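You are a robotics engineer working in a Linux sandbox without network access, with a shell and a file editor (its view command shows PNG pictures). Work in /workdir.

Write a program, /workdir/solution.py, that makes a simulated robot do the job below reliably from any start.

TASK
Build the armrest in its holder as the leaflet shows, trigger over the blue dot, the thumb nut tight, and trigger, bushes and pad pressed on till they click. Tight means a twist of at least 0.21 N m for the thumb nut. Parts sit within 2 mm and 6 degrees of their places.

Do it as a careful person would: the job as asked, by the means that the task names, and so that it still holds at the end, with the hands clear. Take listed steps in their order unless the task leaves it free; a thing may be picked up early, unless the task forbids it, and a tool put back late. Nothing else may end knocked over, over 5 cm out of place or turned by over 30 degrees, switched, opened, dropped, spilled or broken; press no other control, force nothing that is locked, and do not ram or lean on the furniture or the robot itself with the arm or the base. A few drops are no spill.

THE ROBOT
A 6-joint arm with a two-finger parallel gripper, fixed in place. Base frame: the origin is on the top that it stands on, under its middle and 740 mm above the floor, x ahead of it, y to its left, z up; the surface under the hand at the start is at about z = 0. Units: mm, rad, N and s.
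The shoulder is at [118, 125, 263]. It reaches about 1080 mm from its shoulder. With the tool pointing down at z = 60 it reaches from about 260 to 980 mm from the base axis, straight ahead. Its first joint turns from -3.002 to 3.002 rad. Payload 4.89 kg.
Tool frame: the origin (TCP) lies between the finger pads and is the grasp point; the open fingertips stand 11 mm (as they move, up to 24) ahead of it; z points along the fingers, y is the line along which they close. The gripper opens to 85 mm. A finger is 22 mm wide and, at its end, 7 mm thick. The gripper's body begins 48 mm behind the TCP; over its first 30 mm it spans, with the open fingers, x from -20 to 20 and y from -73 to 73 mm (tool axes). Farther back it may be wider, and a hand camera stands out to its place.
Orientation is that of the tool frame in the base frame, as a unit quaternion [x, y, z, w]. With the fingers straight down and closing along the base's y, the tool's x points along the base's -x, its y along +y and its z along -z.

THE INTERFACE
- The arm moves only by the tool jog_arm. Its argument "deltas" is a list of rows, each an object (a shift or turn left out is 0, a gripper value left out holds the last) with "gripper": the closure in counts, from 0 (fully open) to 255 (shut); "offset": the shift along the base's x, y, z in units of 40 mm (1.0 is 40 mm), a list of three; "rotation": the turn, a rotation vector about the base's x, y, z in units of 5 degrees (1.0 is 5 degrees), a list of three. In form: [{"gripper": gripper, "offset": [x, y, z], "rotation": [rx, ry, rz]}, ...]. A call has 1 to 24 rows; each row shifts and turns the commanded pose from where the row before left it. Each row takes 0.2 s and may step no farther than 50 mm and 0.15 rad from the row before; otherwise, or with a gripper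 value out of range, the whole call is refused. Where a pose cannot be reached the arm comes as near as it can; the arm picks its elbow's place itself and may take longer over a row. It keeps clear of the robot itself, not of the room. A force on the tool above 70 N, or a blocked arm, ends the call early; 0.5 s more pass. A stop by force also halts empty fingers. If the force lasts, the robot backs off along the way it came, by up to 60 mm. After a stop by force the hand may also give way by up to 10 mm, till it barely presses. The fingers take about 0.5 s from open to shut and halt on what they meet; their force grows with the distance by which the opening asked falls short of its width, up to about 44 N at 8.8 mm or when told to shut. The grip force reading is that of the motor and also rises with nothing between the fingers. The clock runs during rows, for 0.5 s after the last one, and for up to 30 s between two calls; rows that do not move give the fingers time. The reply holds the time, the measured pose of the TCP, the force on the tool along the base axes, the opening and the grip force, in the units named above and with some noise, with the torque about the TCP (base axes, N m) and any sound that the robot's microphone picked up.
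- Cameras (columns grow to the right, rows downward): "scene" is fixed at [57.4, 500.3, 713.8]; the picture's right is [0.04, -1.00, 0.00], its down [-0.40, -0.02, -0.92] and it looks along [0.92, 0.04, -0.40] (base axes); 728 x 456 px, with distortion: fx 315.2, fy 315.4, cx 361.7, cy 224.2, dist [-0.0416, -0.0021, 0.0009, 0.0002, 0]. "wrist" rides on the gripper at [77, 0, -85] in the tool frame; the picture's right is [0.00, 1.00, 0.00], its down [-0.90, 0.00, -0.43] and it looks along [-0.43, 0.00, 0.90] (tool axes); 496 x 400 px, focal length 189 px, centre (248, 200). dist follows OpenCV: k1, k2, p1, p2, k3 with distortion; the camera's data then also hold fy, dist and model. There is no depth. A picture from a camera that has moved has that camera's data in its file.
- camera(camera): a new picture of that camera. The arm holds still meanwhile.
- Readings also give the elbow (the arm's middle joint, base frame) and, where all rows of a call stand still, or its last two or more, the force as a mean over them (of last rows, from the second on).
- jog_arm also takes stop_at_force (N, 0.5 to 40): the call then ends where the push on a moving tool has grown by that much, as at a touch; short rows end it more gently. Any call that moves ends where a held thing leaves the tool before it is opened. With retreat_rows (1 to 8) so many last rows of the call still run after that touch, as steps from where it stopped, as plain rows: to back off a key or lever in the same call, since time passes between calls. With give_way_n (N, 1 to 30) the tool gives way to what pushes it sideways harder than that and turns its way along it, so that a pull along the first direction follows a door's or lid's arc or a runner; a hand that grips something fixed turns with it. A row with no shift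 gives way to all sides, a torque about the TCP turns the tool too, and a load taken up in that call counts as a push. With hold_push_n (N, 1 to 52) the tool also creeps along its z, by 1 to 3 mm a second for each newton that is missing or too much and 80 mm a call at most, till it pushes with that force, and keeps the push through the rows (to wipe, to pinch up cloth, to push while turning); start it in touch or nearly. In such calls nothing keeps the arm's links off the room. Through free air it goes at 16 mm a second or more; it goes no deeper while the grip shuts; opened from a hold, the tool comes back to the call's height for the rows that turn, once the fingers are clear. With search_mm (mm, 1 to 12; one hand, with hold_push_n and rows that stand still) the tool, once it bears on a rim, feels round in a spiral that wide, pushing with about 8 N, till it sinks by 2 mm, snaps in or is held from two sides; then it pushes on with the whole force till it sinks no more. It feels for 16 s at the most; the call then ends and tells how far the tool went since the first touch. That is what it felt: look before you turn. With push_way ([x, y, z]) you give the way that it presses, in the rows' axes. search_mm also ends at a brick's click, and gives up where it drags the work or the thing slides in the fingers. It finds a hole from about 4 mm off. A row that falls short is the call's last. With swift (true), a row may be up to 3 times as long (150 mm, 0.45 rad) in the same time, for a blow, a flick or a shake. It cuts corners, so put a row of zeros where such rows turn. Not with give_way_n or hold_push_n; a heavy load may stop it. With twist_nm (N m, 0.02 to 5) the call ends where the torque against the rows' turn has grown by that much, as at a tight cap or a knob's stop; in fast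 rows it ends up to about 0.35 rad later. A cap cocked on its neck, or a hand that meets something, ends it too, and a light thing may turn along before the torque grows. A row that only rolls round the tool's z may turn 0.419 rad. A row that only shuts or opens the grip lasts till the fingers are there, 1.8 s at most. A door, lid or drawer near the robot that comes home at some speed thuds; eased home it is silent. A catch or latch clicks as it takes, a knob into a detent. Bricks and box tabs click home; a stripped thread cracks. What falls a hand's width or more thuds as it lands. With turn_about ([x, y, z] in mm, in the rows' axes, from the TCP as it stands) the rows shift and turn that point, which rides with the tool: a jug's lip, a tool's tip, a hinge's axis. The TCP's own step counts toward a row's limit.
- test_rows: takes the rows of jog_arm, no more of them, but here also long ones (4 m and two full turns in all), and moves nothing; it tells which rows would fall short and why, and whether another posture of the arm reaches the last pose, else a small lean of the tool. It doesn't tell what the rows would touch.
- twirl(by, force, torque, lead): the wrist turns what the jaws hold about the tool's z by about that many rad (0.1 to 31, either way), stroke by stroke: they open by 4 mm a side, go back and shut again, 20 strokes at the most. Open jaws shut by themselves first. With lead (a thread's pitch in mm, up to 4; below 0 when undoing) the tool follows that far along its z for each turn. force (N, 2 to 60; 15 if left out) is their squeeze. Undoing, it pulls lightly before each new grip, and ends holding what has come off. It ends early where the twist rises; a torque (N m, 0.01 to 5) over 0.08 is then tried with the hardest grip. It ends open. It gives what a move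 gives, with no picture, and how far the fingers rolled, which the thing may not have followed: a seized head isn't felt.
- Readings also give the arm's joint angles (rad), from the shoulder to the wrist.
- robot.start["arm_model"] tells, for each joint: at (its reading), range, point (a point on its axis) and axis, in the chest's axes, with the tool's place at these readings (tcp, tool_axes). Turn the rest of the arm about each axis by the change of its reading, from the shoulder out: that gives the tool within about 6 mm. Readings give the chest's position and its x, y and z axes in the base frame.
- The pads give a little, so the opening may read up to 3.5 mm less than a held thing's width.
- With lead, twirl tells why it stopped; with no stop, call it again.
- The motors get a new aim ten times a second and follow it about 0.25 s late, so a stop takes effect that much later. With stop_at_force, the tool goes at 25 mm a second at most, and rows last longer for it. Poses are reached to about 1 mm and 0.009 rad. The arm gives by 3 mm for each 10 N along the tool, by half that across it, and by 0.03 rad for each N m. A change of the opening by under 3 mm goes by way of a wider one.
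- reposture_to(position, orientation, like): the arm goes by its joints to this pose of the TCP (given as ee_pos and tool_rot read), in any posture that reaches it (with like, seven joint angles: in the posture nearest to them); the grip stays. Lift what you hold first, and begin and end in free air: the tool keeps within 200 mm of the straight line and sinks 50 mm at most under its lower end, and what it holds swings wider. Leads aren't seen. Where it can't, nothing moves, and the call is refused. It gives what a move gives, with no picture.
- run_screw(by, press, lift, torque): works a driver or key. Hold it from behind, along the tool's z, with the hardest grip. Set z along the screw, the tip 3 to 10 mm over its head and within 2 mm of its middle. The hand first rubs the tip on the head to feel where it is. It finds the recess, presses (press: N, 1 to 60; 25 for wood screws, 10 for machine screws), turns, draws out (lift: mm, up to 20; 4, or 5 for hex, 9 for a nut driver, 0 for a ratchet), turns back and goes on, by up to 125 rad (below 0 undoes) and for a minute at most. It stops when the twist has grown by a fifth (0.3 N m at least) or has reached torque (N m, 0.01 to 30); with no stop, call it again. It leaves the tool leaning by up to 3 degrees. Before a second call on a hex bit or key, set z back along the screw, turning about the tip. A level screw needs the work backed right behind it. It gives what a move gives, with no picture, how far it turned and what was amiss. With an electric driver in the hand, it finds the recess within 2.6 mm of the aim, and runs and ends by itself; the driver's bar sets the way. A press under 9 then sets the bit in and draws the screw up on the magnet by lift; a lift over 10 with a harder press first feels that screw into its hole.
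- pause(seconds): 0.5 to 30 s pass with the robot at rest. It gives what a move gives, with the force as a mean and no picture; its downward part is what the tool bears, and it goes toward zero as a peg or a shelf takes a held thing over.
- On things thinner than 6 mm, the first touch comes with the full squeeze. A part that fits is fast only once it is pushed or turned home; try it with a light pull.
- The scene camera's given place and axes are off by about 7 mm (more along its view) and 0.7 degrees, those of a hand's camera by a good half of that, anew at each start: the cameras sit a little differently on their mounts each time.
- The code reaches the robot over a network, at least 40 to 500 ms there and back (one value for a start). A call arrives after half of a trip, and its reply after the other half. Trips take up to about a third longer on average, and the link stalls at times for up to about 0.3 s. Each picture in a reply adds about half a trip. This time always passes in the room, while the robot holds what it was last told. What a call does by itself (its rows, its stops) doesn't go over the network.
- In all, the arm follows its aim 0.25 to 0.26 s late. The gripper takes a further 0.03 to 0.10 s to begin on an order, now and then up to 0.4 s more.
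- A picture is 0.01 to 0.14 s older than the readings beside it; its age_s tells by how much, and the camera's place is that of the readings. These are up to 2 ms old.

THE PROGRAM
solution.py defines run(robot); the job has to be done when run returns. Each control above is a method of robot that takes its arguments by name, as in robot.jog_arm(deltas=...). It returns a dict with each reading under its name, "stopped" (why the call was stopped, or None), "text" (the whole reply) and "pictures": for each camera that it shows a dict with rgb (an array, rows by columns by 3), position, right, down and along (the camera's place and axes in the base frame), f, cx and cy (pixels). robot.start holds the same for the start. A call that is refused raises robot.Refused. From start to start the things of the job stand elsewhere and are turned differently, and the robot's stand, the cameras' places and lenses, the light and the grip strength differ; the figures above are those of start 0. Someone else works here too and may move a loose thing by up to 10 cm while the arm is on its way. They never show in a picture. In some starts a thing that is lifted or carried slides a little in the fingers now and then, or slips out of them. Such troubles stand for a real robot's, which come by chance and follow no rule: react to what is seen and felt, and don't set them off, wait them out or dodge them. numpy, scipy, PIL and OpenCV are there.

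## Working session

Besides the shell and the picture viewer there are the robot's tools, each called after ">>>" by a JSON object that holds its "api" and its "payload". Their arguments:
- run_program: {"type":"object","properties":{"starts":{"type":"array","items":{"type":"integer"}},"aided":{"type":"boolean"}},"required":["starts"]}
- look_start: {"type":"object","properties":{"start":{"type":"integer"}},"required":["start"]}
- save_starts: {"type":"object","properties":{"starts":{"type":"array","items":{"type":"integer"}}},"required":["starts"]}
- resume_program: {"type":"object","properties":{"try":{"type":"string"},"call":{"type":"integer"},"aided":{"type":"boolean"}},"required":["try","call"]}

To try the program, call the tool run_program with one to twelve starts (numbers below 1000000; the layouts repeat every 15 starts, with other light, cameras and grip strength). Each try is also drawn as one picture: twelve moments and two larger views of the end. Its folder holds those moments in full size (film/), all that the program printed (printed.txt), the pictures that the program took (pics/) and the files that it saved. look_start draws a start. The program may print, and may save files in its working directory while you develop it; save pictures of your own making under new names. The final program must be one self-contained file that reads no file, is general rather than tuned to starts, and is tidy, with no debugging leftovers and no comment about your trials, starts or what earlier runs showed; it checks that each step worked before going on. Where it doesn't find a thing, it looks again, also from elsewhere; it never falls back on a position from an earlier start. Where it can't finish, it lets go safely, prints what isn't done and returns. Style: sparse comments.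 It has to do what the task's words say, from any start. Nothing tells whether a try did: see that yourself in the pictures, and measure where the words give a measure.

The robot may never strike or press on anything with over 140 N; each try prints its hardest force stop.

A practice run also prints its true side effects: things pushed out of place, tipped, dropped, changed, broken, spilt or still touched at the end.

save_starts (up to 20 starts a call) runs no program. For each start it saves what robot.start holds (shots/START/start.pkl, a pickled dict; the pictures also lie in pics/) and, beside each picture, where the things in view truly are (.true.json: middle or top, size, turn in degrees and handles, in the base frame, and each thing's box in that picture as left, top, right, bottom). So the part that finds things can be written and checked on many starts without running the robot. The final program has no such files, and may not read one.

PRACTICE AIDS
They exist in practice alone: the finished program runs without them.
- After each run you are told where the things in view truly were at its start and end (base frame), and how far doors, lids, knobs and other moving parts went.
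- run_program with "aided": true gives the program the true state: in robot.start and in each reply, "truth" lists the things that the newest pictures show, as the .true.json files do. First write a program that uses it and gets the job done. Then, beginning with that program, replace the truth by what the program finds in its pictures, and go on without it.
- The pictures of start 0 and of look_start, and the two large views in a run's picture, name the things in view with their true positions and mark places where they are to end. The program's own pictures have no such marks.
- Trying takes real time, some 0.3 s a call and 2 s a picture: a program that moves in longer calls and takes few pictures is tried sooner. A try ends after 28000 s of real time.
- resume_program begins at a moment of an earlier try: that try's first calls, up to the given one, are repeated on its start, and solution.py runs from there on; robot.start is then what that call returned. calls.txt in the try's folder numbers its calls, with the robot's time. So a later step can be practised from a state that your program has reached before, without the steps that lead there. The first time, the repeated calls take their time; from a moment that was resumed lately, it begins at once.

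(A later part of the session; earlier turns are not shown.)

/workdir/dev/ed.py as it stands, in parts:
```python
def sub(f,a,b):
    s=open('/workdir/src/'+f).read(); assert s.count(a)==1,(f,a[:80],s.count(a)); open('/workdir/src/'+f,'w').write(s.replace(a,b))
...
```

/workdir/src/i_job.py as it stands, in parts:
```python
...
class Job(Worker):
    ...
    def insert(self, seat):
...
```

```bash
cd /workdir && cat src/e_find.py; cat dev/harness.py dev/run1.py dev/mkd.sh dev/mk.sh dev/lg.sh dev/q3.py
```

```text
# ---------------------------------------------------------------- finding things

class Setback(Exception):
    """A step did not go as planned."""


def seen_at(view, image, points):
    """A picture's values where it shows these points, and whether it shows them."""
    pixels = view.project(points)
    shown = view.shows(pixels)
    at = np.where(shown[..., None], pixels + 0.5, 0).astype(int)
    return image[at[..., 1], at[..., 0]], shown


class Table:
    """The rectangle of the green table top, as far as the pictures show it."""

    def __init__(self, views):
        x, y = np.meshgrid(np.arange(-600, 1800, 8.0), np.arange(-1500, 1500, 8.0))
        points, votes = np.dstack([x, y, 0 * x]), np.zeros(x.shape)
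        for view in views:
            solid = ndimage.binary_opening(view.green, np.ones((5, 5)))
            values, shown = seen_at(view, solid, points)
            votes += shown * (values - 0.45)
        green = ndimage.binary_opening(votes > 0, iterations=2)
        labels, count = ndimage.label(ndimage.binary_closing(green, iterations=3))
        sizes = np.bincount(labels[green], minlength=count + 1)[1:]
        if not count or sizes.max() < 500:
            raise Setback("the table is not in sight")
        keep = np.isin(labels, 1 + np.flatnonzero(sizes > 0.15 * sizes.max()))
        centre, size, angle = cv2.minAreaRect(points[keep][:, :2].astype(np.float32))
        self.pose, self.half = pose([*centre, 0], turn(Z * angle * DEG)), np.array(size) / 2

    def inset(self, points):
        """How far inside the table's outline each point lies."""
        return (self.half - np.abs(apply(inverse(self.pose), points)[..., :2])).min(-1)

    def grid(self, spacing):
        xs, ys = (np.arange(-int(h / spacing), int(h / spacing) + 1) * spacing for h in self.half)
        return apply(self.pose, at_height(np.array(list(itertools.product(xs, ys))), 0))

    def walls(self, views):
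        """Planes beyond those edges of the table where no floor shows and the robot does not stand."""
        planes = []
        for axis, side in itertools.product((0, 1), (1, -1)):
            out, along = side * self.pose[:3, axis], self.pose[:3, 1 - axis]
            edge = self.pose[:3, 3] + out * self.half[axis]
            strip = np.array([edge + out * d + along * t * self.half[1 - axis]
                              for d in (90, 130, 170) for t in np.linspace(-0.9, 0.9, 30)])
            dim = np.concatenate([values[shown] for values, shown in (seen_at(v, v.dim, strip) for v in views)])
            floor = len(dim) > 20 and dim.mean() > 0.4
            if not floor and (edge - SHOULDER) @ out > 200:
                planes.append([*-out, edge @ out + 15])
        return np.array(planes).reshape(-1, 4)


# Things whose outline and colour don't tell which way round they stand.
TWO_WAY = [HOLDER, PARTS_BOARD, SLEEVE_BOARD]

# How far a pixel of each of COLOURS speaks for a thing of some material.
LIKENESS = {
    "wood": [-1, 1, 0, 0.5, 0, 0, 0, -0.2, -0.2],
    "brass": [-0.4, -0.15, 1, -0.6, -0.6, -0.1, -0.2, -0.1, 0],
    "orange": [-1, -0.5, -1, 1, -1, -0.3, -0.5, -1, -1],
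    "blue": [-1, -1, -1, -1, 1, -0.3, -0.5, -0.3, -1],
    "black": [-1, -1, -1, -1, -0.5, 1, 1, -0.2, -1],
    "steel": [-1, -0.7, -0.3, -0.3, -0.3, -0.2, 0.3, 1, 0.7],
    "white": [-1, -0.7, -1, -1, -1, -1, -1, 0.2, 1],
    "tin": [-1, -1, -1, -1, 1, 0, 0.3, 1, 1],
    "paper": [-1, -0.5, 0, 0, 0, 0.5, 0.8, 1, 1],
}


def silhouette(view, thing):
    mask = np.zeros(view.hand.shape, np.uint8)
    for solid in thing.shape.solids:
        corners = apply(thing.pose, solid.corners)
        between = (corners[:, None] + np.linspace(0, 1, 9)[:, None, None, None] * (corners - corners[:, None]))
        points = between.reshape(-1, 3) if solid.radius > 100 else corners
        points = points[(points - view.eye) @ view.camera[:3, 2] > 20]
        if len(points):
            cv2.fillConvexPoly(mask, cv2.convexHull(np.round(view.project(points)).astype(np.int32)), 1)
    return cv2.dilate(mask, np.ones((3, 3), np.uint8)) > 0


def off_table(view, table):
    """The pixels whose rays miss the table."""
    u, v = np.meshgrid(*(np.arange(0, n, 4) + 1.5 - c for n, c in zip(view.size, view.centre)))
    rays = np.dstack([u, v, np.full(u.shape, view.f)]) @ view.camera[:3, :3].T
    ground = view.eye + rays * view.eye[2] / np.maximum(-rays[..., 2:], 1e-3)
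    return np.kron(table.inset(ground) < 22, np.ones((4, 4), bool))[:view.size[1], :view.size[0]]


class Evidence:
    """What some pictures say for a thing of one colour, leaving out the given pixels."""

    def __init__(self, colour, views, masks):
        self.layers = []
        for view, mask in zip(views, masks):
            values = np.array(LIKENESS[colour], np.float32)[view.colours]
            values = cv2.GaussianBlur(np.where(mask, np.minimum(values, 0) * (view.colours == 0), values), (0, 0), 0.7)
            shown = (view.hand == 0).astype(np.float32)
            lens = np.array([[view.f, 0, view.centre[0]], [0, view.f, view.centre[1]], [0, 0, 1]])
            self.layers.append((lens @ inverse(view.camera)[:3], cv2.merge([values * shown, shown])))

    def at(self, points):
        """A value from -1 to 1 for each point, with near pictures counting most."""
        count = points.size // 3
        flat = np.resize(points.astype(np.float32), (count // 256 + 1, 256, 3))
        total = np.zeros(flat.shape[:2] + (2,), np.float32)
        for matrix, image in self.layers:
            u, v, depth = cv2.split(cv2.transform(flat, matrix))
            scale = 1 / np.maximum(depth, 20)
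            share = np.minimum(1.5, 300 * scale) * (depth > 20)
            total += cv2.remap(image, u * scale, v * scale, cv2.INTER_LINEAR) * cv2.merge([share, share])
        return (total[..., 0] / (total[..., 1] + 0.4)).ravel()[:count].reshape(points.shape[:-1])


class Probe:
    """Points of a thing that must show its colour, and for some kinds points round it that must not."""

    def __init__(self, kind, T, count=45):
        thing = Thing(kind, T)
        low, high = thing.corners.min(0), thing.corners.max(0)
        steps = np.clip(np.sqrt(count * (high - low)[:2] / (high - low)[1::-1]).round(), 3, 20).astype(int)
        places = np.array(list(itertools.product(*[a + (b - a) * (np.arange(n) + 0.5) / n
                                                   for a, b, n in zip(low, high, steps)])))
        places = places + 0.7 * (places - (low + high)[:2] / 2) / steps
        bottom, top = thing.span(places)
        hit = top > bottom
        mirrors = kind.colour in ("steel", "wood", "paper")
        shares = [1.0] if mirrors else [0.2, 0.5] if kind is PLUNGER else [0.15, 1.0]
        inside = apply(inverse(T), np.vstack([np.column_stack([places[hit], (1 - k) * bottom[hit] + k * top[hit]])
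                                              for k in shares]))
        around = np.zeros((0, 3))
        if kind in (RING, WASHER):
            inside = inside[norm(inside[:, :2]) > 4.5]
            around = at_height(circle(kind.shape.high[0] + 5, count=12), kind.shape.middle[2])
        if kind is LEAFLET:
            around = np.array([[x, -108, 0] for x in range(-200, 201, 40)]
                              + [[x, y, 1.7 * (y + 96)] for x in (-225, 225) for y in (-96, -85, -74, -63)])
        share = 0.7 if len(around) else 1.0
        self.points = np.vstack([inside, around])
        self.weights = np.r_[np.full(len(inside), share / len(inside)), np.full(len(around), share - 1) / len(around)]

    def score(self, evidence, places, R):
        return evidence.at(places[:, None] + self.points @ np.swapaxes(R, -1, -2)) @ self.weights


def floors(room, kind, spots):
    """The spots at each height at which a thing of this kind might lie."""
    if kind not in PARTS:
        return spots
    tops = np.max([0 * spots[:, 2]] + [thing.span(spots)[1] for thing in room.things if thing.built_in], 0)
    on_armrest = (spots + tops[:, None] * Z)[tops > 0]
    return np.concatenate([spots + Z * lift for lift in (0, BOARD_TOP, PEG_TOP)] + [on_armrest])


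def rough_poses(kind, evidence, room, centre, radius):
    """Poses from a lattice that suit the colours best, as (score, pose, probe)."""
    found, table = [], room.table
    for rest in kind.rests:
        probe, extent = Probe(kind, rest), np.ptp(apply(rest, kind.shape.corners), axis=0)
        spots = table.grid(np.clip(0.25 * extent[:2].min(), 4, 30))
        near = (norm(spots[:, :2] - centre[:2]) < radius) & ((norm(spots) < 1300) | (kind not in PARTS))
        spots = floors(room, kind, spots[near])
        lying = apply(rest, probe.points)
        values = evidence.at(spots + Z * np.median(lying[norm(lying[:, :2]) < 0.4 * extent[:2].max(), 2]))
        if kind in (RING, WASHER):
            spots = spots[values > -0.6]
            values = probe.score(evidence, spots + rest[:3, 3], rest[:3, :3])
        best = np.argsort(-values)[:250 if extent.max() < 60 else 500]
        spots = spots[best[values[best] > -0.1]]
        upright = abs(rest[2, 2]) > 0.99
        half = (kind.symmetry == 2 or kind in TWO_WAY) and upright or kind.reversible and abs(rest[2, 2]) < 0.01
        yaws = range(0, 180 if half else 360, 10 if extent.max() > 60 else 30) if kind.symmetry or not upright else [0]
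        for yaw in yaws if len(spots) else []:
            T = pose(R=table.pose[:3, :3] @ turn(Z * yaw * DEG)) @ rest
            scores = probe.score(evidence, spots + T[:3, 3], T[:3, :3])
            if kind is LEAFLET:
                scores -= table.inset(spots[:, None] + apply(T, kind.shape.corners)).min(1) < -30
            found += [(scores[k], shifted(T, spots[k]), probe) for k in np.argsort(-scores)[:25]]
    return sorted(found, key=lambda entry: -entry[0])


def polish(kind, T, probe, evidence):
    """Nudges a pose to where the colours fit best. Only low parts are taken to tilt."""
    rng, middle, extent = np.random.default_rng(0), probe.points.mean(0), np.ptp(apply(T, kind.shape.corners), axis=0)
    reach, loose = np.clip(0.1 * kind.shape.radius, 2, 14), kind in PARTS
    tilt = 8 * DEG * (loose and extent[2] < 1.4 * extent[:2].min())
    mean, sigma, centre = np.zeros(6), np.array([reach, reach, 4 * loose, tilt, tilt, 7 * DEG]), apply(T, middle)
    for _ in range(7):
        steps = mean + sigma * rng.standard_normal((90, 6))
        turns = Rotation.from_rotvec(steps[:, 3:]).as_matrix() @ T[:3, :3]
        scores = probe.score(evidence, centre + steps[:, :3] - turns @ middle, turns)
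        elite = steps[np.argsort(0.05 * norm(steps[:, 3:5]) - scores)[:12]]
        mean, sigma = elite.mean(0), 0.3 * sigma + 0.8 * elite.std(0)
    return shifted(turned(T, mean[3:], centre), mean[:3])


def best_views(views, thing, count):
    worth = [view.shows(view.project(thing.corners)).mean() / norm(view.eye - thing.middle) for view in views]
    return [views[k] for k in np.argsort(worth)[::-1][:count] if worth[k] > 0]


def reaches_for(thing, views):
    """How far to look for edges in each round of a fit, in pixels."""
    scale = np.mean([view.f / norm(view.eye - thing.middle) for view in views] or [0])
    first = np.clip(scale * (40 if thing.kind is LEAFLET else 10 if thing.shape.radius > 80 else 4), 3, 12)
    return tuple(np.round(2 * np.geomspace(first, 2, 3 + (first > 5))) / 2)


class Finder:
    """Searches some pictures for one thing after another."""

    def __init__(self, views, room, ignore=()):
        self.views, self.room, self.known = views, room, []
        self.beyond = [off_table(view, room.table) for view in views]
        self.taken = [np.zeros_like(mask) for mask in self.beyond]
        self.boards = [np.zeros_like(mask) for mask in self.beyond]
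        self.evidence = functools.lru_cache(1)(self.gather)
        for thing in [room.stand] + room.things:
            if thing not in ignore:
                self.explain(thing)

    def explain(self, thing):
        """Marks the pixels that a known thing accounts for."""
        self.known.append(thing)
        alike = (np.array(LIKENESS[thing.kind.colour]) > 0) | (thing.kind in BYSTANDERS + [STAND])
        for view, mask in zip(self.views, self.boards if thing.kind in BOARDS else self.taken):
            mask |= silhouette(view, thing) & alike[view.colours]
        self.evidence.cache_clear()

    def gather(self, colour):
        grey = colour in ("black", "steel", "white", "tin")
        return Evidence(colour, self.views, [taken | beyond & grey | board & (colour == "wood") for taken, beyond, board
                                             in zip(self.taken, self.beyond, self.boards)])

    def unlikely(self, thing):
        """A penalty for a thing that floats, or is sunk into something."""
        points = apply(thing.pose, thing.shape.points)
        gap = np.min([points[:, 2]] + [other.distance(points) for other in self.known])
        return np.clip(0.03 * (abs(gap) - 4), 0, 0.3) * (thing.kind in PARTS)

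    def judge(self, kind, T):
        """Fits a thing to the edges, from a first guess, and returns it with its merit."""
        thing = Thing(kind, T)
        near = best_views(self.views, thing, 6)
        reaches = reaches_for(thing, near)
        if kind in PARTS:
            support = fit_lying(thing, near, reaches, self.known)
        else:
            fit([thing], near, reaches, LEVEL, self.known)
            support = edge_support(thing, near, self.known)
        colour = Probe(kind, thing.pose).score(self.evidence(kind.colour), thing.pose[None, :3, 3], thing.pose[:3, :3])[0]
        thing.scores = colour, support, self.unlikely(thing)
        return thing, 0.5 * colour + support + 0.08 * (thing.up[2] > 0.9) - self.unlikely(thing)

    def search(self, kind, centre=np.zeros(3), radius=np.inf, tries=6):
        """The thing of this kind that the pictures bear out best, if any, and its merit."""
        evidence = self.evidence(kind.colour)
        rough = rough_poses(kind, evidence, self.room, centre, radius)
        found, tried = [(None, 0.0)], []
        for score, T, probe in rough:
            middle = apply(T, kind.shape.middle)
            if len(tried) >= tries or score < rough[0][0] - 0.45:
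                break
            if any(norm(middle - other) < 0.5 * kind.shape.radius and angle_between(T[2, :3], R[2]) < 0.3
                   and (kind.symmetry == 0 or angle_between(T[0, :3], R[0]) < 0.6) for other, R in tried):
                continue
            tried.append((middle, T[:3, :3]))
            T = polish(kind, T, probe, evidence)
            found += [self.judge(kind, guess) for guess in ([T, T @ HALF_TURN] if kind in TWO_WAY else [T])]
        return max(found, key=lambda entry: entry[1])


# ======== dev harness
import pickle as _pk, time as _tm, os as _os, re as _re, traceback as _tb, io as _io
_KINDS={k.name:k for k in PARTS+[HOLDER,PARTS_BOARD,SLEEVE_BOARD,LEAFLET,TIN,CARTON,STAND]}
_LOG=[None]
def log(*a):
    if _LOG[0] is None: _LOG[0]=open('log.txt','a')
    with np.printoptions(precision=2,suppress=True,linewidth=200): print(*a,file=_LOG[0],flush=True)
class Logged:
    def __init__(s,robot,n=0):
        s._r=robot; s.start=robot.start; s.Refused=robot.Refused; s.n=n; s.truth=robot.start.get('truth')
    def __getattr__(s,name):
        f=getattr(s._r,name)
        def call(**k):
            o=f(**k); s.n+=1
            if o.get('truth'): s.truth=o['truth']
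            if name=='camera': log(f'#{s.n} camera',k['camera']); return o
            d=k.get('deltas'); a={x:(np.round(v,2).tolist() if not isinstance(v,str) else v) for x,v in k.items() if x!='deltas'}
            ds='' if d is None else f"{len(d)}r d={np.round(40*np.sum([r.get('offset',[0,0,0]) for r in d],0),1).tolist()} g{d[-1].get('gripper')}"
            extra=' | '.join(l for l in o['text'].split('\n') if l.strip() and l!=o.get('stopped') and not _re.match(r'\s*(clock|joints allow|stopped in|ee_pos|tool_rot|ft_force|torque|width|grasp_force|joint angles|elbow|chest|truth)',l))
            log(f"#{s.n} {name if name!='jog_arm' else ''} {ds} {a or ''} -> t{o.get('clock')} p{o.get('ee_pos')} F{o.get('ft_force')} w{o.get('width')} gf{o.get('grasp_force')} {'STOP '+str(o['stopped'])[:70] if o.get('stopped') else ''} | {extra[:400]}")
            return o
        return call
class _P(_pk.Pickler):
    def persistent_id(s,o):
        if isinstance(o,Kind): return 'K'+o.name
        if isinstance(o,Shape):
            for k in _KINDS.values():
                if k.shape is o: return 'S'+k.name
        if isinstance(o,Logged): return 'R'
    def reducer_override(s,o):
        if type(o).__name__ in globals() and type(o) is globals()[type(o).__name__] and hasattr(o,'__dict__') and not isinstance(o,type) and type(o).__module__==Thing.__module__:
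            return (dict,([('__cls__',type(o).__name__)],),None,None,iter(o.__dict__.items()))
        return NotImplemented
def _revive(o,memo):
    if id(o) in memo: return memo[id(o)]
    if isinstance(o,dict) and '__cls__' in o:
        r=object.__new__(globals()[o['__cls__']]); memo[id(o)]=r
        for k,v in o.items():
            if k!='__cls__': setattr(r,k,_revive(v,memo))
        return r
    if isinstance(o,list):
        r=[]; memo[id(o)]=r; r+=[_revive(v,memo) for v in o]; return r
    if isinstance(o,tuple): return tuple(_revive(v,memo) for v in o)
    if isinstance(o,dict): return {k:_revive(v,memo) for k,v in o.items()}
    return o
def dump(o,name):
    with open(name,'wb') as f: _P(f).dump(o)
def undump(name,robot=None):
    class U(_pk.Unpickler):
        def persistent_load(s,i): return robot if i=='R' else _KINDS[i[1:]] if i[0]=='K' else _KINDS[i[1:]].shape
    raw=U(open(name,'rb')).load()
    return _revive(raw,{})
def checkpoint(w,tag):
    n=w.arm.robot.n; r=w.arm.reply; w.arm.reply={k:v for k,v in r.items() if k!='pictures'}
    dump(w,f'ck_{n}.pkl'); log(f'==== checkpoint {tag} after call {n}  cpu {_tm.process_time():.0f}')
def restore(path,robot):
    n=int(_re.search(r'ck_(\d+)',path).group(1)); L=Logged(robot,n); w=undump(path,L)
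    if 'ee_pos' in robot.start: w.arm.note(robot.start)
    return w
def pp(T):
    return f"{np.round(T[:3,3],2).tolist()} up{np.round(np.degrees(T[:2,2]),1).tolist()}{'+' if T[2,2]>0 else '-'} yaw{np.degrees(np.arctan2(T[1,0],T[0,0])):.1f}"
def overlay(things,views,name,others=(),scale=3,half=70):
    ims=[]
    for v in views:
        c=v.project(things[0].middle); r=int(max(half/2,things[0].shape.radius*v.f/norm(v.eye-things[0].middle)*1.2+8)); sc=400/(2*r)
        M=np.array([[sc,0,200-sc*c[0]],[0,sc,200-sc*c[1]]]); im=cv2.warpAffine(v.rgb,M,(400,400),flags=cv2.INTER_CUBIC)
        for t in things:
            _,P,_o=edge_points(t,v,others)
            for p in (v.project(P) if len(P) else []): cv2.circle(im,tuple(np.round((p*sc+M[:,2])*8).astype(int)),6,(255,0,0) if t is things[0] else (255,255,0),-1,cv2.LINE_AA,3)
        ims.append(im)
    cv2.imwrite(name+'.png',np.hstack(ims)[...,::-1])

_RESUME=None
def _desc(a):
    if isinstance(a,Thing): return f'<{a.kind.name} {pp(a.pose)}>'
    if isinstance(a,Kind): return a.name
    if isinstance(a,Seat): return f'seat({a.kind.name},{a.x})'
    if isinstance(a,Plan):
        g=a.grip; s=a.start@g.pose; e=a.goal@g.pose
        ln=lambda T: round(np.degrees(np.arccos(np.clip(-T[2,2],-1,1))))
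        return f'Plan(c{a.cost:.1f} w{g.width} pt{g.point.tolist()} tcp{np.round(g.pose[:3,3],1).tolist()} lean{ln(s)}/{ln(e)} open{a.opening}/{a.release} goal{pp(a.goal)})'
    if isinstance(a,np.ndarray): return pp(a) if a.shape==(4,4) else str(np.round(a,1).tolist()) if a.size<7 else f'arr{a.shape}'
    if isinstance(a,(list,tuple)): return f'[{len(a)}]' if len(a)>3 or any(isinstance(x,View) for x in a) else '['+','.join(_desc(x) for x in a)+']'
    if isinstance(a,(float,np.floating)): return f'{a:.2f}'
    if isinstance(a,(int,bool,str,np.bool_)) or a is None: return str(a)
    return type(a).__name__
_DEPTH=[0]
def _trace(owner,name,after=None,quiet=False):
    f=getattr(owner,name) if not isinstance(owner,dict) else owner[name]
    def g(*a,**k):
        args=a[1:] if not isinstance(owner,dict) else a
        if not quiet: log('  '*_DEPTH[0]+f'> {name}',' '.join(_desc(x) for x in args))
        _DEPTH[0]+=1; t0=_tm.process_time()
        try: r=f(*a,**k)
        except Setback as e:
            _DEPTH[0]-=1; log('  '*_DEPTH[0]+f'! {name} SETBACK {e}'); raise
        _DEPTH[0]-=1
        x=after(r,*a) if after else ''
        log('  '*_DEPTH[0]+f'< {name}',_desc(r),x or '',f'cpu{_tm.process_time()-t0:.0f}')
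        return r
    if isinstance(owner,dict): owner[name]=g
    else: setattr(owner,name,g)
def _n(w): return '%03d'%w.arm.robot.n
def _a_recog(r,w,t,views,*a):
    overlay([t],views,f'o{_n(w)}_recog',w.room.things); return _desc(t)+f' support {edge_support(t,views,w.room.things):.2f}'
def _a_load(r,w):
    t,h=w.load; overlay([t],[r],f'o{_n(w)}_load',w.room.things); return f'held {pp(h)} nominal {pp(inverse(w.plan.grip.pose))} support {edge_support(t,[r],w.room.things):.2f}'
def _a_sits(r,w,t,seat,*a):
    overlay([t],_LAST[0],f'o{_n(w)}_sits',w.room.things); return _desc(t)+' '+str([np.round(v,2).tolist() for v in getattr(w,'last_check',[])])
_LAST=[None]
def _a_around(r,*a): _LAST[0]=r
def _a_survey(r,w):
    log('walls',w.room.walls,'lens',w.lens.correction[:3,3])
    for t in w.room.things: log('   ',_desc(t))
def _a_step(r,w,seat):
    print(f'{seat.kind.name}@{w.arm.reply["clock"]:.0f}',end=' ')
for _nm in 'drag study take put_down set_aside clear_way seek insert feel_in press_home tighten try_step recover clear_site let_go lose'.split():
    if hasattr(Job,_nm): _trace(Job,_nm)
_trace(Job,'recognise',_a_recog,True); _trace(Job,'check_load',_a_load,True); _trace(Job,'sits',_a_sits); _trace(Job,'survey',_a_survey)
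_trace(Job,'look_around',_a_around,True); _trace(Job,'plan_build',None,True); _trace(Job,'height',None,True)
_trace(Job,'follow',lambda r,w,b,*a:_desc(b),True); _trace(Job,'find_dot',lambda r,w,*a:f'{w.dot_seen} '+_desc(w.room.one(HOLDER)),True)
_trace(globals(),'plan_aside',None,True)
_do=Job.do_step
def _do_step(w,seat):
    w.arm.rest(1); p,w.plan=w.plan,None; todo=w.to_do; w.to_do=[LEAFLET_STEPS.index(s) for s in todo]; la=w.lost_at; w.lost_at={}
    checkpoint(w,seat.kind.name); w.to_do=todo; w.plan=p; w.lost_at=la
    _do(w,seat); _a_step(None,w,seat)
Job.do_step=_do_step
_run=run
def run(robot):
    try:
        if _RESUME:
            w=restore(_RESUME,robot); w.to_do=[LEAFLET_STEPS[i] for i in w.to_do]
            Job.survey=lambda s:None; fd=Job.find_dot; Job.find_dot=lambda s,v: v and fd(s,v)
            globals()['Job']=lambda r:w
            _run(w.robot)
        else: _run(Logged(robot))
    except Exception:
        log(_tb.format_exc()); print(_tb.format_exc()[-600:])
    print('cpu',round(_tm.process_time()))
#!/bin/bash
# dev build; optional: RUNPREFIX CALL to resume
cd /workdir; dev/mk.sh dev/harness.py dev/run1.py
if [ -n "$1" ]; then d=$(ls -d /workdir/runs/$1* | tail -1); echo "_RESUME='$d/ck_$2.pkl'" >> solution.py; fi
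python3 -c "import solution"
#!/bin/bash
# usage: mk.sh [extra dev files]  -> solution.py
cd /workdir; cat src/[a-y]_*.py "$@" > solution.py
#!/bin/bash
f=$(ls -d /workdir/runs/$1* | tail -1)/log.txt
grep -v -e 'camera wrist' -e '< look_around' -e '< let_go' -e '> let_go' -e '< take None' -e '< put_down None' $f | sed -e 's/| *joints allow[^|]*//; s/joints allow[^|]*//; s/STOP stopped in row \([0-9]*\): the force on the tool changed[^|]*/STOPF\1/; s/, /,/g; s/stop_at_force/saf/; s/mean force:/mF/; s/^ *//; s/-\?0\.0\([],]\)/0\1/g; s/\([0-9]\)\.0\([],]\)/\1\2/g; s/ cpu0$//; s/ | *$//; s/ gf0\.[0-9]//; s/ | mF \[[^]]*\]//; s/up\[0,0\]+//g; s/  */ /g; s/^\(#[0-9]*\) /\1 /' | cut -c1-${2:-200}
# dry run of the planning logic
import sys,time; sys.path.insert(0,'/workdir')
import solution as S
from solution import *
S.log=lambda *a:None
class FA:
    def __init__(s): s.tool=pose([550,0,300],DOWN); s.width=85.; s.clicks=0; s.counts=0; s.stopped=None
    place=property(lambda s:s.tool[:3,3])
    def relax(s): pass
    def open_to(s,w): s.width=w
    def move(s,T,**k): s.tool=T
    def shift(s,d,**k): s.tool=shifted(s.tool,d)
class Dry(Job):
    def __init__(s,room): s.room=room; s.to_do=list(LEAFLET_STEPS); s.dot_seen=True; s.lost_at={}; s.arm=FA(); s.load=None; s.out=[]
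    def go(s,goal):
        if plan_path(s.room,s.arm.tool,goal,s.arm.width,s.load) is None: s.out.append('NOPATH')
        s.arm.tool=goal
    def study(s,t):
        s.arm.width=85.
        v=plan_views(s.room,s.arm.tool,t.middle,115+.6*t.shape.radius,2)
        if len(v)<2: s.out.append('NOVIEW')
        for T in v: s.go(T)
        return [1]
    def take(s,t,plan,views):
        t.pose=plan.start; s.go(backed(t.pose@plan.grip.pose,35)); s.arm.tool=shifted(t.pose@plan.grip.pose,25*Z); s.arm.width=plan.grip.width; s.load=t,inverse(plan.grip.pose); s.plan=plan
    def put_down(s,goal):
        t=s.load[0]; s.go(shifted(goal,HOVER*Z)@inverse(s.load[1])); t.pose=goal; t.moves+=1; s.out.append(f'aside({t.kind.name} c{s.plan.cost:.0f} {goal[:3,3].round()})'); s.load=None; s.arm.tool=backed(goal@s.plan.grip.pose,35)
    def insert(s,seat):
        s.go(shifted(s.plan.goal,(seat.entry+HOVER)*Z)@inverse(s.load[1])); s.out.append(f'{seat.kind.name[:7]}:{s.plan.cost:.0f}'); s.arm.tool=backed(s.plan.goal@s.plan.grip.pose,35)
    def press_home(s,*a): pass
    def let_go(s): s.load=None
    def tighten(s,seat): s.load=None
    def sits(s,t,seat): t.pose=s.place_of(seat); return True
    def recover(s): s.load=None; raise Setback('stuck')
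    def drag(s,t):
        t0=time.time(); e=plan_drag(s.room,t)
        if e is None: return False
        s.arm.width=0.; s.go(shifted(e[0],20*Z)); d=e[1][:3,3]-e[0][:3,3]; s.arm.tool=shifted(e[1],45*Z)
        s.out.append(f'drag({t.kind.name} {d.round()} lean{np.degrees(np.arccos(-e[0][2,2])):.0f} elbow{joints_for(e[0])[2]:.2f} at{apply(inverse(t.pose),apply(e[0],Z*24)).round()} {time.time()-t0:.0f}s)'); t.pose=shifted(t.pose,d*.8); return True
for n in map(int,sys.argv[1:]):
    w=Dry(undump(f'/workdir/dev/rooms/{n}.pkl')['room']); t0=time.time()
    while w.to_do:
        try: S._do(w,w.to_do[0])
        except Setback as e:
            w.out.append(f'FAIL {e}'); t=w.room.loose([w.to_do[0].kind])[0]; t.pose=w.place_of(w.to_do[0]); t.built_in=True
        w.to_do.pop(0)
    print(n%15,f'{time.time()-t0:.0f}s',' '.join(w.out),flush=True)
```

```bash
cd /workdir && ls runs/023_start38 | head -50 | tr '\n' ' '; grep '====' runs/023_start38/log.txt; ls runs
```

```text
calls.txt ck_102.pkl ck_155.pkl ck_186.pkl ck_215.pkl ck_244.pkl ck_273.pkl ck_42.pkl ck_73.pkl film film.png log.txt o046_recog.png o059_load.png o072_sits.png o077_recog.png o090_load.png o101_sits.png o106_recog.png o119_load.png o128_recog.png o141_load.png o154_sits.png o159_recog.png o172_load.png o185_sits.png o190_recog.png o203_load.png o214_sits.png o219_recog.png o232_load.png o243_sits.png o248_recog.png o261_load.png o272_sits.png o277_recog.png o290_load.png o310_load.png o327_load.png o349_load.png o358_recog.png o375_recog.png o392_recog.png o409_recog.png o433_recog.png o438_recog.png o458_recog.png o477_recog.png o494_recog.png o511_recog.png ==== checkpoint column after call 42  cpu 43
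==== checkpoint sleeve after call 73  cpu 47
==== checkpoint trigger after call 102  cpu 50
==== checkpoint ball plunger after call 155  cpu 54
==== checkpoint ball plunger after call 186  cpu 57
==== checkpoint glide ring after call 215  cpu 59
==== checkpoint swivel plate after call 244  cpu 61
==== checkpoint washer after call 273  cpu 65
002_start0
003_start0
004_start0
005_start5
005_start7
006_start12
007_start7
008_start7
009_start7
010_start7
011_start7
012_start7
013_start7
014_start7
015_start7
016_start7
017_start7
018_start7
019_start7
020_start15
020_start16
020_start17
020_start18
020_start19
020_start20
020_start21
020_start22
021_start23
021_start24
021_start25
021_start26
021_start27
021_start28
021_start29
022_start37
022_start38
023_start37
023_start38
```

```bash
cd /workdir && dev/mkd.sh 023_start38 273
```

```text
(no output)
```

>>> {"api": "resume_program", "payload": {"try": "023_start38", "call": 273}}

```text
start 38: the program ran to its end; ended at 498 s after 1 calls; force stops 0; side effects: none; picture: runs/024_start38/film.png
truly, at the start (base frame, mm): armrest column middle [842.0, 360.0, 72.0], turned 50.0 degrees; armrest sleeve middle [880.0, 251.0, 68.0], turned -145.0 degrees; ball plunger middle [364.0, -259.0, 8.0], turned 115.0 degrees; ball plunger middle [587.0, -155.0, 8.0], turned 115.0 degrees; glide ring middle [323.0, -153.0, 26.0], turned -130.0 degrees; swivel plate middle [650.0, 19.0, 9.0], turned -61.0 degrees; steel washer middle [495.0, -62.0, 25.0], turned -130.0 degrees; height trigger middle [277.0, -33.0, 22.0], turned 30.0 degrees; thumb nut middle [406.0, 92.0, 6.0], turned -102.0 degrees; pad bush middle [363.0, -121.0, 23.0], turned -119.0 degrees; pad bush middle [411.0, -283.0, 16.0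], turned -7.0 degrees; soft arm pad middle [672.0, 366.0, 21.0], turned 52.0 degrees; small parts board middle [442.0, -135.0, 15.0], turned -130.0 degrees
truly, at the end (base frame, mm): armrest column middle [530.0, 120.0, 68.0], turned 45.0 degrees; armrest sleeve middle [547.0, 137.0, 113.0], turned -135.0 degrees; ball plunger middle [551.0, 140.0, 143.0], turned -101.0 degrees; swivel plate middle [531.0, 121.0, 157.0], turned 45.0 degrees; steel washer middle [495.0, -62.0, 25.0], turned -130.0 degrees; height trigger middle [588.0, 177.0, 132.0], turned 45.0 degrees; thumb nut middle [406.0, 92.0, 6.0], turned -102.0 degrees; pad bush middle [363.0, -121.0, 23.0], turned -119.0 degrees; pad bush middle [411.0, -283.0, 16.0], turned -7.0 degrees; soft arm pad middle [672.0, 366.0, 21.0], turned 52.0 degrees; sleeve board middle [773.0, 264.0, 19.0], turned -122.0 degrees; small parts board middle [442.0, -135.0, 15.0], turned -130.0 degrees; leaflet middle [799.0, -150.0, 133.0], turned -133.0 degrees
elf.to_do[0])
    ~~~~~~~~~~~~^^^^^^^^^^^^^^^
  File "solution.py", line 2262, in _do_step
    checkpoint(w,seat.kind.name); w.to_do=todo; w.plan=p; w.lost_at=la
    ~~~~~~~~~~^^^^^^^^^^^^^^^^^^
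  File "solution.py", line 2191, in checkpoint
    dump(w,f'ck_{n}.pkl'); log(f'==== checkpoint {tag} after call {n}  cpu {_tm.process_time():.0f}')
    ~~~~^^^^^^^^^^^^^^^^^
  File "solution.py", line 2183, in dump
    with open(name,'wb') as f: _P(f).dump(o)
                               ~~~~~~~~~~^^^
_pickle.PicklingError: Can't pickle <class '<run_path>.Job'>: import of module '<run_path>' failed

cpu 1
```

```bash
cd /workdir && python3 - <<'E'
import sys; sys.path.insert(0,'/workdir/dev')
from ed import *
sub('dev/run1.py',"""            globals()['Job']=lambda r:w
""","""            Job.__new__=staticmethod(lambda c,*a:w); Job.__init__=lambda s,r:None
""")
E
cat dev/ed.py; dev/mkd.sh 023_start38 273
```

```text
def sub(f,a,b):
    s=open('/workdir/src/'+f).read(); assert s.count(a)==1,(f,a[:80],s.count(a)); open('/workdir/src/'+f,'w').write(s.replace(a,b))
def cut(f,a,b,new):
    """replace from the start of a up to the start of b (None: end of file)"""
    s=open('/workdir/src/'+f).read(); assert s.count(a)==1,(f,a[:80],s.count(a)); i=s.index(a); j=len(s) if b is None else s.index(b,i+1)
    open('/workdir/src/'+f,'w').write(s[:i]+new+s[j:])
Traceback (most recent call last):
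  File "<stdin>", line 3, in <module>
  File "/workdir/dev/ed.py", line 2, in sub
    s=open('/workdir/src/'+f).read(); assert s.count(a)==1,(f,a[:80],s.count(a)); open('/workdir/src/'+f,'w').write(s.replace(a,b))
      ~~~~^^^^^^^^^^^^^^^^^^^
FileNotFoundError: [Errno 2] No such file or directory: '/workdir/src/dev/run1.py'
```

```bash
cd /workdir && python3 - <<'E'
import sys; sys.path.insert(0,'/workdir/dev')
from ed import *
sub('../dev/run1.py',"""            globals()['Job']=lambda r:w
""","""            Job.__new__=staticmethod(lambda c,*a:w); Job.__init__=lambda s,r:None
""")
E
dev/mkd.sh 023_start38 273
```

```text
(no output)
```

>>> {"api": "resume_program", "payload": {"try": "023_start38", "call": 273}}

```text
start 38: the program ran to its end; ended at 1503 s after 603 calls; force stops 0; side effects: none; picture: runs/025_start38/film.png
truly, at the start (base frame, mm): armrest column middle [842.0, 360.0, 72.0], turned 50.0 degrees; armrest sleeve middle [880.0, 251.0, 68.0], turned -145.0 degrees; ball plunger middle [364.0, -259.0, 8.0], turned 115.0 degrees; ball plunger middle [587.0, -155.0, 8.0], turned 115.0 degrees; glide ring middle [323.0, -153.0, 26.0], turned -130.0 degrees; swivel plate middle [650.0, 19.0, 9.0], turned -61.0 degrees; steel washer middle [495.0, -62.0, 25.0], turned -130.0 degrees; height trigger middle [277.0, -33.0, 22.0], turned 30.0 degrees; thumb nut middle [406.0, 92.0, 6.0], turned -102.0 degrees; pad bush middle [363.0, -121.0, 23.0], turned -119.0 degrees; pad bush middle [411.0, -283.0, 16.0], turned -7.0 degrees; soft arm pad middle [672.0, 366.0, 21.0], turned 52.0 degrees; small parts board middle [442.0, -135.0, 15.0], turned -130.0 degrees
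truly, at the end (base frame, mm): armrest column middle [530.0, 121.0, 68.0], turned 45.0 degrees; armrest sleeve middle [547.0, 137.0, 113.0], turned -135.0 degrees; soft arm pad middle [529.0, 120.0, 170.0], turned 45.0 degrees; sleeve board middle [773.0, 264.0, 19.0], turned -122.0 degrees; small parts board middle [442.0, -135.0, 15.0], turned -130.0 degrees; leaflet middle [799.0, -150.0, 133.0], turned -133.0 degrees
washer@537 thumb nut@897 pad bush@941 pad bush@987 Stopped: the arm pad does not sit right. Not built in: arm pad
cpu 70
```

```bash
cd /workdir; dev/lg.sh 025_start38 330 | grep -v plan_aside | head -150
```

```text
#274 1r d=[0,0,0] g0 -> t498.2 p[548.1,165.9,217] F[0.3,0.3,-0.2] w85.2 
==== checkpoint washer after call 274 cpu 1
> try_step seat(washer,0)
> study <washer [495.37,-61.62,23.8] yaw47.9>
#275 11r d=[-69.3,-198.7,-153.5] g0 -> t501.3 p[477.5,-32.7,64.8] F[0.1,0.1,0.1] w85.2 
#277 20r d=[47.6,-46.3,-1.3] g0 -> t506.6 p[526.2,-79.7,63.3] F[-0.6,0.8,-0.7] w85.2 
< recognise True <washer [494.83,-61.88,23.8] yaw26.3> support 0.73
< study [2] cpu1
< plan_build Plan(c1.4 w24 pt[0,0,1.25] tcp[0,0,22] lean0/0 open42.0/42.0 goal[530.35,120.94,157.66] up[0.2,-0.2]+ yaw-0.0) 
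> take <washer [494.83,-61.88,23.8] yaw26.3> Plan(c1.4 w24 pt[0,0,1.25] tcp[0,0,22] lean0/0 open42.0/42.0 goal[530.35,120.94,157.66] up[0.2,-0.2]+ yaw-0.0) [2]
#279 2r d=[-31,17.3,17.6] g0 -> t508.6 p[494.6,-61.7,80.5] F[0.6,0.1,0.1] w85.2 
#280 1r d=[0,0,0] g129 -> t509.7 p[494.7,-61.9,80.5] F[-0.7,-0.7,0.4] w42.5 
#282 2r d=[0.6,-0.6,-4.5] g129 -> t511.0 p[495.2,-62.8,76.1] F[0.8,0,0.4] w42.5 
#283 6r d=[0.1,0.3,-28.1] g129 {'saf': 6} -> t512.9 p[495,-61.9,48] F[-0.1,0.5,-0.8] w42.5 
#284 2r d=[0.3,-0.6,-2] g129 -> t513.9 p[495.6,-62.9,45.6] F[0.3,0.6,-0.2] w42.5 
#285 1r d=[-0.2,0.2,0.2] g129 -> t514.8 p[495.5,-62.9,45.6] F[-0.8,0.1,0.5] w42.5 
#286 1r d=[-0.1,0.1,0.1] g129 -> t515.7 p[495.5,-62.7,46.4] F[-0.2,0.1,0.7] w42.5 
#287 1r d=[0,0,0] g255 -> t516.7 p[495.5,-62.7,46.4] F[-0.2,-0.1,-0.6] w23.4 gf44.4 
#288 2r d=[0,0,0] g255 -> t517.8 p[495.5,-62.7,46.4] F[-0.2,-0.6,-0.5] w23.4 gf44.5 
#289 4r d=[0,0,25] g255 {'saf': 20} -> t519.5 p[495,-61.8,71.2] F[-0.2,-0.6,-1.5] w23.4 gf44.5 
> insert seat(washer,0)
#290 11r d=[36.1,182.1,145] g255 -> t522.6 p[531.9,120.3,218.7] F[0.5,-0.3,0] w23.4 gf45.5 
< check_load View held [0.32,0,22.35] up[-0.1,0]- yaw-180.0 nominal [0,0,22] up[0,0]- yaw180.0 support 0.48
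< follow None <sleeve [529.53,120.87,56.73] up[0.4,-0.2]+ yaw44.8>
#292 3r d=[-0.9,-0.4,-18.5] g255 -> t524.2 p[530.4,119.8,198.7] F[-0.3,-0.4,0.1] w23.4 gf45.0 
< check_load View held [0.34,0.02,21] up[-0.4,0]- yaw180.0 nominal [0,0,22] up[0,0]- yaw180.0 support 0.57
< follow None <sleeve [529.57,120.82,56.75] up[0.5,-0.3]+ yaw44.8>
#294 2r d=[0.8,-0.1,-3.8] g255 -> t525.6 p[531.9,119.7,194.5] F[0.5,0.8,0.2] w23.4 gf45.1 
#295 1r d=[-0.4,0,0.2] g255 -> t526.5 p[531.8,119.7,194.4] F[0.9,-0.9,0.1] w23.4 gf44.6 
#296 1r d=[-0.2,0,0.2] g255 -> t527.4 p[530.9,119.2,194.3] F[-0.1,-0.1,-0.7] w23.4 gf44.9 
> feel_in seat(washer,0) 3.00
< height 18.42 
#297 4r d=[0,0,-15.4] g255 {'saf': 4} -> t528.8 p[530.8,119.9,178.8] F[0.5,0.9,0] w23.4 gf45.1 
< height 2.92 
< height 2.92 
< feel_in True 
< insert None 
#298 1r d=[0,0,0] g129 -> t529.9 p[530.7,119.9,178.8] F[0.5,-0.4,0.6] w42.2 
#299 3r d=[0.3,-0.1,35] g129 -> t531.1 p[531.9,119.3,214.3] F[-0.7,0.9,0.4] w42.2 
> sits <washer [529.92,120.5,157.66] up[0.9,-0.2]+ yaw0.0> seat(washer,0)
#300 1r d=[0,0,0] g0 -> t532.4 p[531.9,119.3,214.1] F[0.5,-0.8,0] w85.0 
#301 2r d=[28.1,0.6,-10.8] g0 -> t533.6 p[558.1,119.5,202.6] F[0.2,-0.2,0] w85.0 
#303 14r d=[-4.4,-39,-14.9] g0 -> t537.4 p[554.7,80.3,188.5] F[0.7,-0.8,0] w85.0 
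< follow None <sleeve [529.85,121.26,56.78] up[0.4,-0.3]+ yaw45.0>
< sits True <washer [529.92,120.28,154.96] up[0.4,-0.4]+ yaw45.0> [0.53,[-0.63,-0.49,0.19],0.16]
< try_step True cpu2
#305 1r d=[0,0,0] g0 -> t538.7 p[554.7,80.4,188.3] F[-0.3,0.8,0.3] w85.0 
==== checkpoint thumb nut after call 305 cpu 3
> try_step seat(thumb nut,0)
> study <thumb nut [404.95,92.61,-0.2] yaw57.8>
#306 19r d=[-165.8,-16.8,-142.3] g0 -> t543.6 p[390.3,63.6,45.1] F[-0.2,0.3,-0.2] w85.0 
#308 9r d=[20.6,18.8,11.5] g0 -> t546.3 p[409.2,82.9,58.1] F[0,0.2,-0.2] w85.0 
< recognise True <thumb nut [405.51,92.11,-0.2] yaw46.3> support 0.78
< study [2] cpu1
< plan_build Plan(c0.2 w28 pt[0,0,6] tcp[0,0,26] lean0/1 open46.0/46.0 goal[530.62,120.72,163.47] up[0.4,-0.3]+ yaw0.0) 
> take <thumb nut [405.51,92.11,-0.2] yaw46.3> Plan(c0.2 w28 pt[0,0,6] tcp[0,0,26] lean0/1 open46.0/46.0 goal[530.62,120.72,163.47] up[0.4,-0.3]+ yaw0.0) [2]
#310 6r d=[-3.3,8.7,2.8] g0 -> t549.0 p[405.7,91.9,61.4] F[-0.3,-0.7,0.8] w85.0 
#311 1r d=[0,0,0] g117 -> t550.2 p[406.2,91.1,61.3] F[0.7,0.3,0.8] w46.1 
#313 2r d=[-0.3,0.6,-5.3] g117 -> t551.6 p[405.8,91.9,54.7] F[-0.1,0,-1.3] w46.1 
#314 6r d=[0.1,-0.2,-26.7] g117 {'saf': 6} -> t553.4 p[405.7,91.5,27.7] F[-0.5,-0.4,-0.5] w46.1 
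#315 2r d=[0.2,0.2,-1.7] g117 -> t554.5 p[406.1,92.2,26.4] F[0,-0.4,-0.2] w46.1 
#316 1r d=[-0.1,-0.2,-0.2] g117 -> t555.4 p[405.9,92.3,25.3] F[0.1,0.5,-0.7] w46.1 
#317 1r d=[0,-0.2,0.2] g117 -> t556.2 p[405.9,92.3,25.8] F[0.8,1,-0.4] w46.1 
#318 1r d=[0,0,0] g255 -> t557.3 p[405.9,92.4,25.7] F[-0.1,0.1,0.7] w28.0 gf44.6 
#319 2r d=[0,0,0] g255 -> t558.4 p[405.9,92.4,25.7] F[0,-0.1,-0.6] w28.0 gf44.9 
#320 4r d=[0,0,25] g255 {'saf': 20} -> t560.0 p[405.1,91.6,51.3] F[0,-0.2,-0.4] w28.0 gf44.9 
> insert seat(thumb nut,0)
! insert SETBACK there is no clear way for the arm
! try_step SETBACK there is no clear way for the arm
> recover 
> put_down [461.74,397.49,0.3] yaw40.0
! put_down SETBACK there is no clear way for the arm
#321 11r d=[0,0,-51.2] g255 {'saf': 4} -> t571.7 p[406.4,91.2,25] F[0.4,-0.4,-0.3] w28.0 gf45.1 STOPF7| 
#322 1r d=[0,0,0] g117 -> t572.8 p[406.5,91.2,25] F[-0.7,-0.1,0.6] w45.4 
#323 3r d=[-0.1,0.1,35] g117 -> t574.1 p[405.7,92.6,60.3] F[-0.1,0.1,0] w46.0 
< recover None cpu4
> try_step seat(thumb nut,0)
> study <thumb nut [406.35,91.39,-0.94] up[-0.1,-0.1]+ yaw-47.4>
#324 3r d=[-0.2,0.1,45] g0 -> t575.3 p[405.8,92.4,104.9] F[-0.3,-0.5,-0.2] w84.9 
#325 21r d=[-15.6,-30,-59.6] g0 -> t580.5 p[390.3,60.6,46.8] F[-0.1,0.1,-0.1] w84.9 
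#327 24r d=[16.9,38.2,31.6] g0 -> t586.7 p[406.9,99.4,75.4] F[0.2,-0.1,0.2] w84.9 
#328 1r d=[5.1,-17.5,-22.5] g0 -> t587.6 p[412,82.4,53.6] F[-0.2,0.9,0.1] w84.9 
< recognise True <thumb nut [406.08,91.41,-0.2] yaw52.7> support 0.76
< study [2] cpu1
< plan_build Plan(c0.2 w28 pt[0,0,6] tcp[0,0,26] lean0/1 open46.0/46.0 goal[530.62,120.72,163.47] up[0.4,-0.3]+ yaw0.0) 
> take <thumb nut [406.08,91.41,-0.2] yaw52.7> Plan(c0.2 w28 pt[0,0,6] tcp[0,0,26] lean0/1 open46.0/46.0 goal[530.62,120.72,163.47] up[0.4,-0.3]+ yaw0.0) [2]
#330 6r d=[-5.6,8.5,7.3] g0 -> t590.4 p[407.2,90.8,62.8] F[-0.1,0.7,0.3] w84.9 
#331 1r d=[0,0,0] g117 -> t591.4 p[407.1,90.9,62.7] F[-0.4,0.2,-0.4] w46.4 
#333 2r d=[-0.7,0.1,-6.7] g117 -> t592.8 p[406.4,90.7,55.9] F[1,0,-0.2] w46.4 
#334 6r d=[0,0.3,-27.9] g117 {'saf': 6} -> t594.6 p[405.3,92,28.2] F[0,0.5,0.2] w46.4 
#335 2r d=[1.1,-1,-2.2] g117 -> t595.7 p[406.7,90.9,25.2] F[-0.5,-0.5,-0.5] w46.4 
#336 1r d=[-0.1,0.1,0.4] g117 -> t596.5 p[406.8,90.9,25.3] F[-1.2,0.3,-0.8] w46.4 
#337 1r d=[-0.1,0,0.2] g117 -> t597.4 p[406.8,90.8,26.4] F[-0.5,0,0.4] w46.4 
#338 1r d=[0,0,0] g255 -> t599.0 p[406.6,90.9,26.2] F[-0.2,-0.3,0.6] w27.9 gf44.9 
#339 2r d=[0,0,0] g255 -> t600.1 p[406.7,90.9,26.2] F[0.2,-0.6,0.4] w27.9 gf44.9 
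#340 4r d=[0,0,25] g255 {'saf': 20} -> t601.7 p[407.4,91.5,52.1] F[-0.6,0.4,-0.6] w27.9 gf44.8 
> insert seat(thumb nut,0)
! insert SETBACK there is no clear way for the arm
! try_step SETBACK there is no clear way for the arm
> recover 
> put_down [461.74,397.49,0.3] yaw40.0
! put_down SETBACK there is no clear way for the arm
#341 11r d=[0,0,-52] g255 {'saf': 4} -> t612.4 p[406,90.9,26] F[0.1,-0.2,-0.3] w27.9 gf44.5 STOPF7| 
#342 1r d=[0,0,0] g117 -> t613.4 p[406,90.9,25.7] F[-0.5,-0.1,-0.9] w45.6 
#343 3r d=[0,0.1,35] g117 -> t614.7 p[407.3,91,60.4] F[-0.1,0,-0.4] w45.9 
< recover None cpu4
> try_step seat(thumb nut,0)
> study <thumb nut [405.33,91.67,-0.54] up[0.1,0.1]+ yaw-49.6>
#344 3r d=[0,0.1,45] g0 -> t616.0 p[407.5,90.6,105.7] F[0.2,-0.4,0.3] w85.0 
#345 21r d=[-18.3,-27.9,-60] g0 -> t621.2 p[387.6,62.8,45.9] F[0.1,0.4,-0.5] w85.0 
#347 24r d=[18.6,36.3,32.9] g0 -> t627.5 p[405.1,99.3,80] F[0.4,0.8,-0.1] w85.0 
#348 1r d=[5.1,-17.5,-22.5] g0 -> t628.4 p[411.9,82.1,56.3] F[0.3,-1.6,0] w85.0 
< recognise True <thumb nut [405.53,91.63,-0.2] yaw46.9> support 0.76
< study [2] cpu1
< plan_build Plan(c0.1 w28 pt[0,0,6] tcp[0,0,26] lean0/1 open46.0/46.0 goal[530.62,120.72,163.47] up[0.4,-0.3]+ yaw0.0) 
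> take <thumb nut [405.53,91.63,-0.2] yaw46.9> Plan(c0.1 w28 pt[0,0,6] tcp[0,0,26] lean0/1 open46.0/46.0 goal[530.62,120.72,163.47] up[0.4,-0.3]+ yaw0.0) [2]
#350 11r d=[-6,9.1,4.6] g0 -> t632.0 p[406.8,90.9,61] F[0.2,0.2,0.1] w85.0 
#351 1r d=[0,0,0] g117 -> t633.1 p[406.8,90.8,60.9] F[0.4,0.4,0.9] w46.4 
#353 2r d=[-0.9,0.3,-4.9] g117 -> t634.4 p[405.9,90.8,55.5] F[-0.5,-1.4,0.4] w46.4 
#354 6r d=[0,0.3,-27.5] g117 {'saf': 6} -> t636.3 p[406.1,91.8,29.4] F[-0.3,-0.5,-0.5] w46.4 
#355 2r d=[-0.2,-0.7,-3.4] g117 -> t637.3 p[406,91.8,25.4] F[0.4,0.7,-0.8] w46.4 
#356 1r d=[-0.1,-0.3,0.3] g117 -> t638.2 p[406.1,91.8,25.5] F[-0.2,-1.1,-0.4] w46.4 
#357 1r d=[-0.1,-0.2,0.2] g117 -> t639.1 p[405.6,90.6,25.6] F[-0.3,0.1,0.1] w46.4 
#358 1r d=[0,0,0] g255 -> t640.1 p[405.5,90.6,25.6] F[-0.1,0.6,0.1] w27.1 gf43.9 
#359 2r d=[0,0,0] g255 -> t641.2 p[405.6,90.6,25.7] F[0.9,0.3,0.3] w27.1 gf44.3 
#360 4r d=[0,0,25] g255 {'saf': 20} -> t642.9 p[404.7,91,50.2] F[0.7,-0.5,-0.7] w27.1 gf44.6 
> insert seat(thumb nut,0)
! insert SETBACK there is no clear way for the arm
! try_step SETBACK there is no clear way for the arm
> recover 
> put_down [461.74,397.49,0.3] yaw40.0
! put_down SETBACK there is no clear way for the arm
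#361 11r d=[0,0,-50.1] g255 {'saf': 4} -> t651.7 p[404.8,90.2,25.5] F[0.5,0.5,0.3] w27.1 gf45.2 STOPF7| 
#362 1r d=[0,0,0] g117 -> t652.8 p[404.6,90.2,25.2] F[-0.3,0.4,0.4] w46.0 
#363 3r d=[0,0,35] g117 -> t654.1 p[404.6,90,59.4] F[-0.3,-0.4,1] w46.0 
< recover None cpu3
> try_step seat(thumb nut,0)
> study <thumb nut [404.73,90.68,-0.26] yaw-0.1>
#364 3r d=[-0.1,0,45] g0 -> t655.4 p[403.6,89.7,105.4] F[0.2,0,0.3] w85.2 
#365 24r d=[-15,29,0] g0 -> t661.4 p[392.4,119.1,105] F[-0.1,0,0.5] w85.2 
#366 3r d=[0,0,-59.4] g0 -> t662.6 p[391.1,119.8,44.8] F[-0.2,0,-0.1] w85.2 
#368 24r d=[5,-16.2,75.8] g0 -> t669.7 p[394.5,103.4,122.3] F[0,-0.8,0.1] w85.2 
#369 7r d=[20.2,-32.7,-67.9] g0 -> t671.8 p[415.4,70.7,53.3] F[-0.5,0.5,0.2] w85.2 
< recognise True <thumb nut [404.39,90.28,-0.2] yaw35.4> support 0.82
< study [2] cpu2
< plan_build Plan(c0.2 w28 pt[0,0,6] tcp[0,0,26] lean0/1 open46.0/46.0 goal[530.62,120.72,163.47] up[0.4,-0.3]+ yaw0.0) 
> take <thumb nut [404.39,90.28,-0.2] yaw35.4> Plan(c0.2 w28 pt[0,0,6] tcp[0,0,26] lean0/1 open46.0/46.0 goal[530.62,120.72,163.47] up[0.4,-0.3]+ yaw0.0) [2]
#371 4r d=[-10.6,19.1,7.6] g0 -> t674.0 p[404.5,89.5,62.5] F[0.4,0.3,0.6] w85.2 
#372 1r d=[0,0,0] g117 -> t675.1 p[404.6,89.4,62.4] F[-0.7,1,0.2] w45.9 
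#374 2r d=[0.2,0.5,-6.5] g117 -> t676.5 p[404.8,89.6,54.2] F[0.5,0.4,0.3] w45.9 
```

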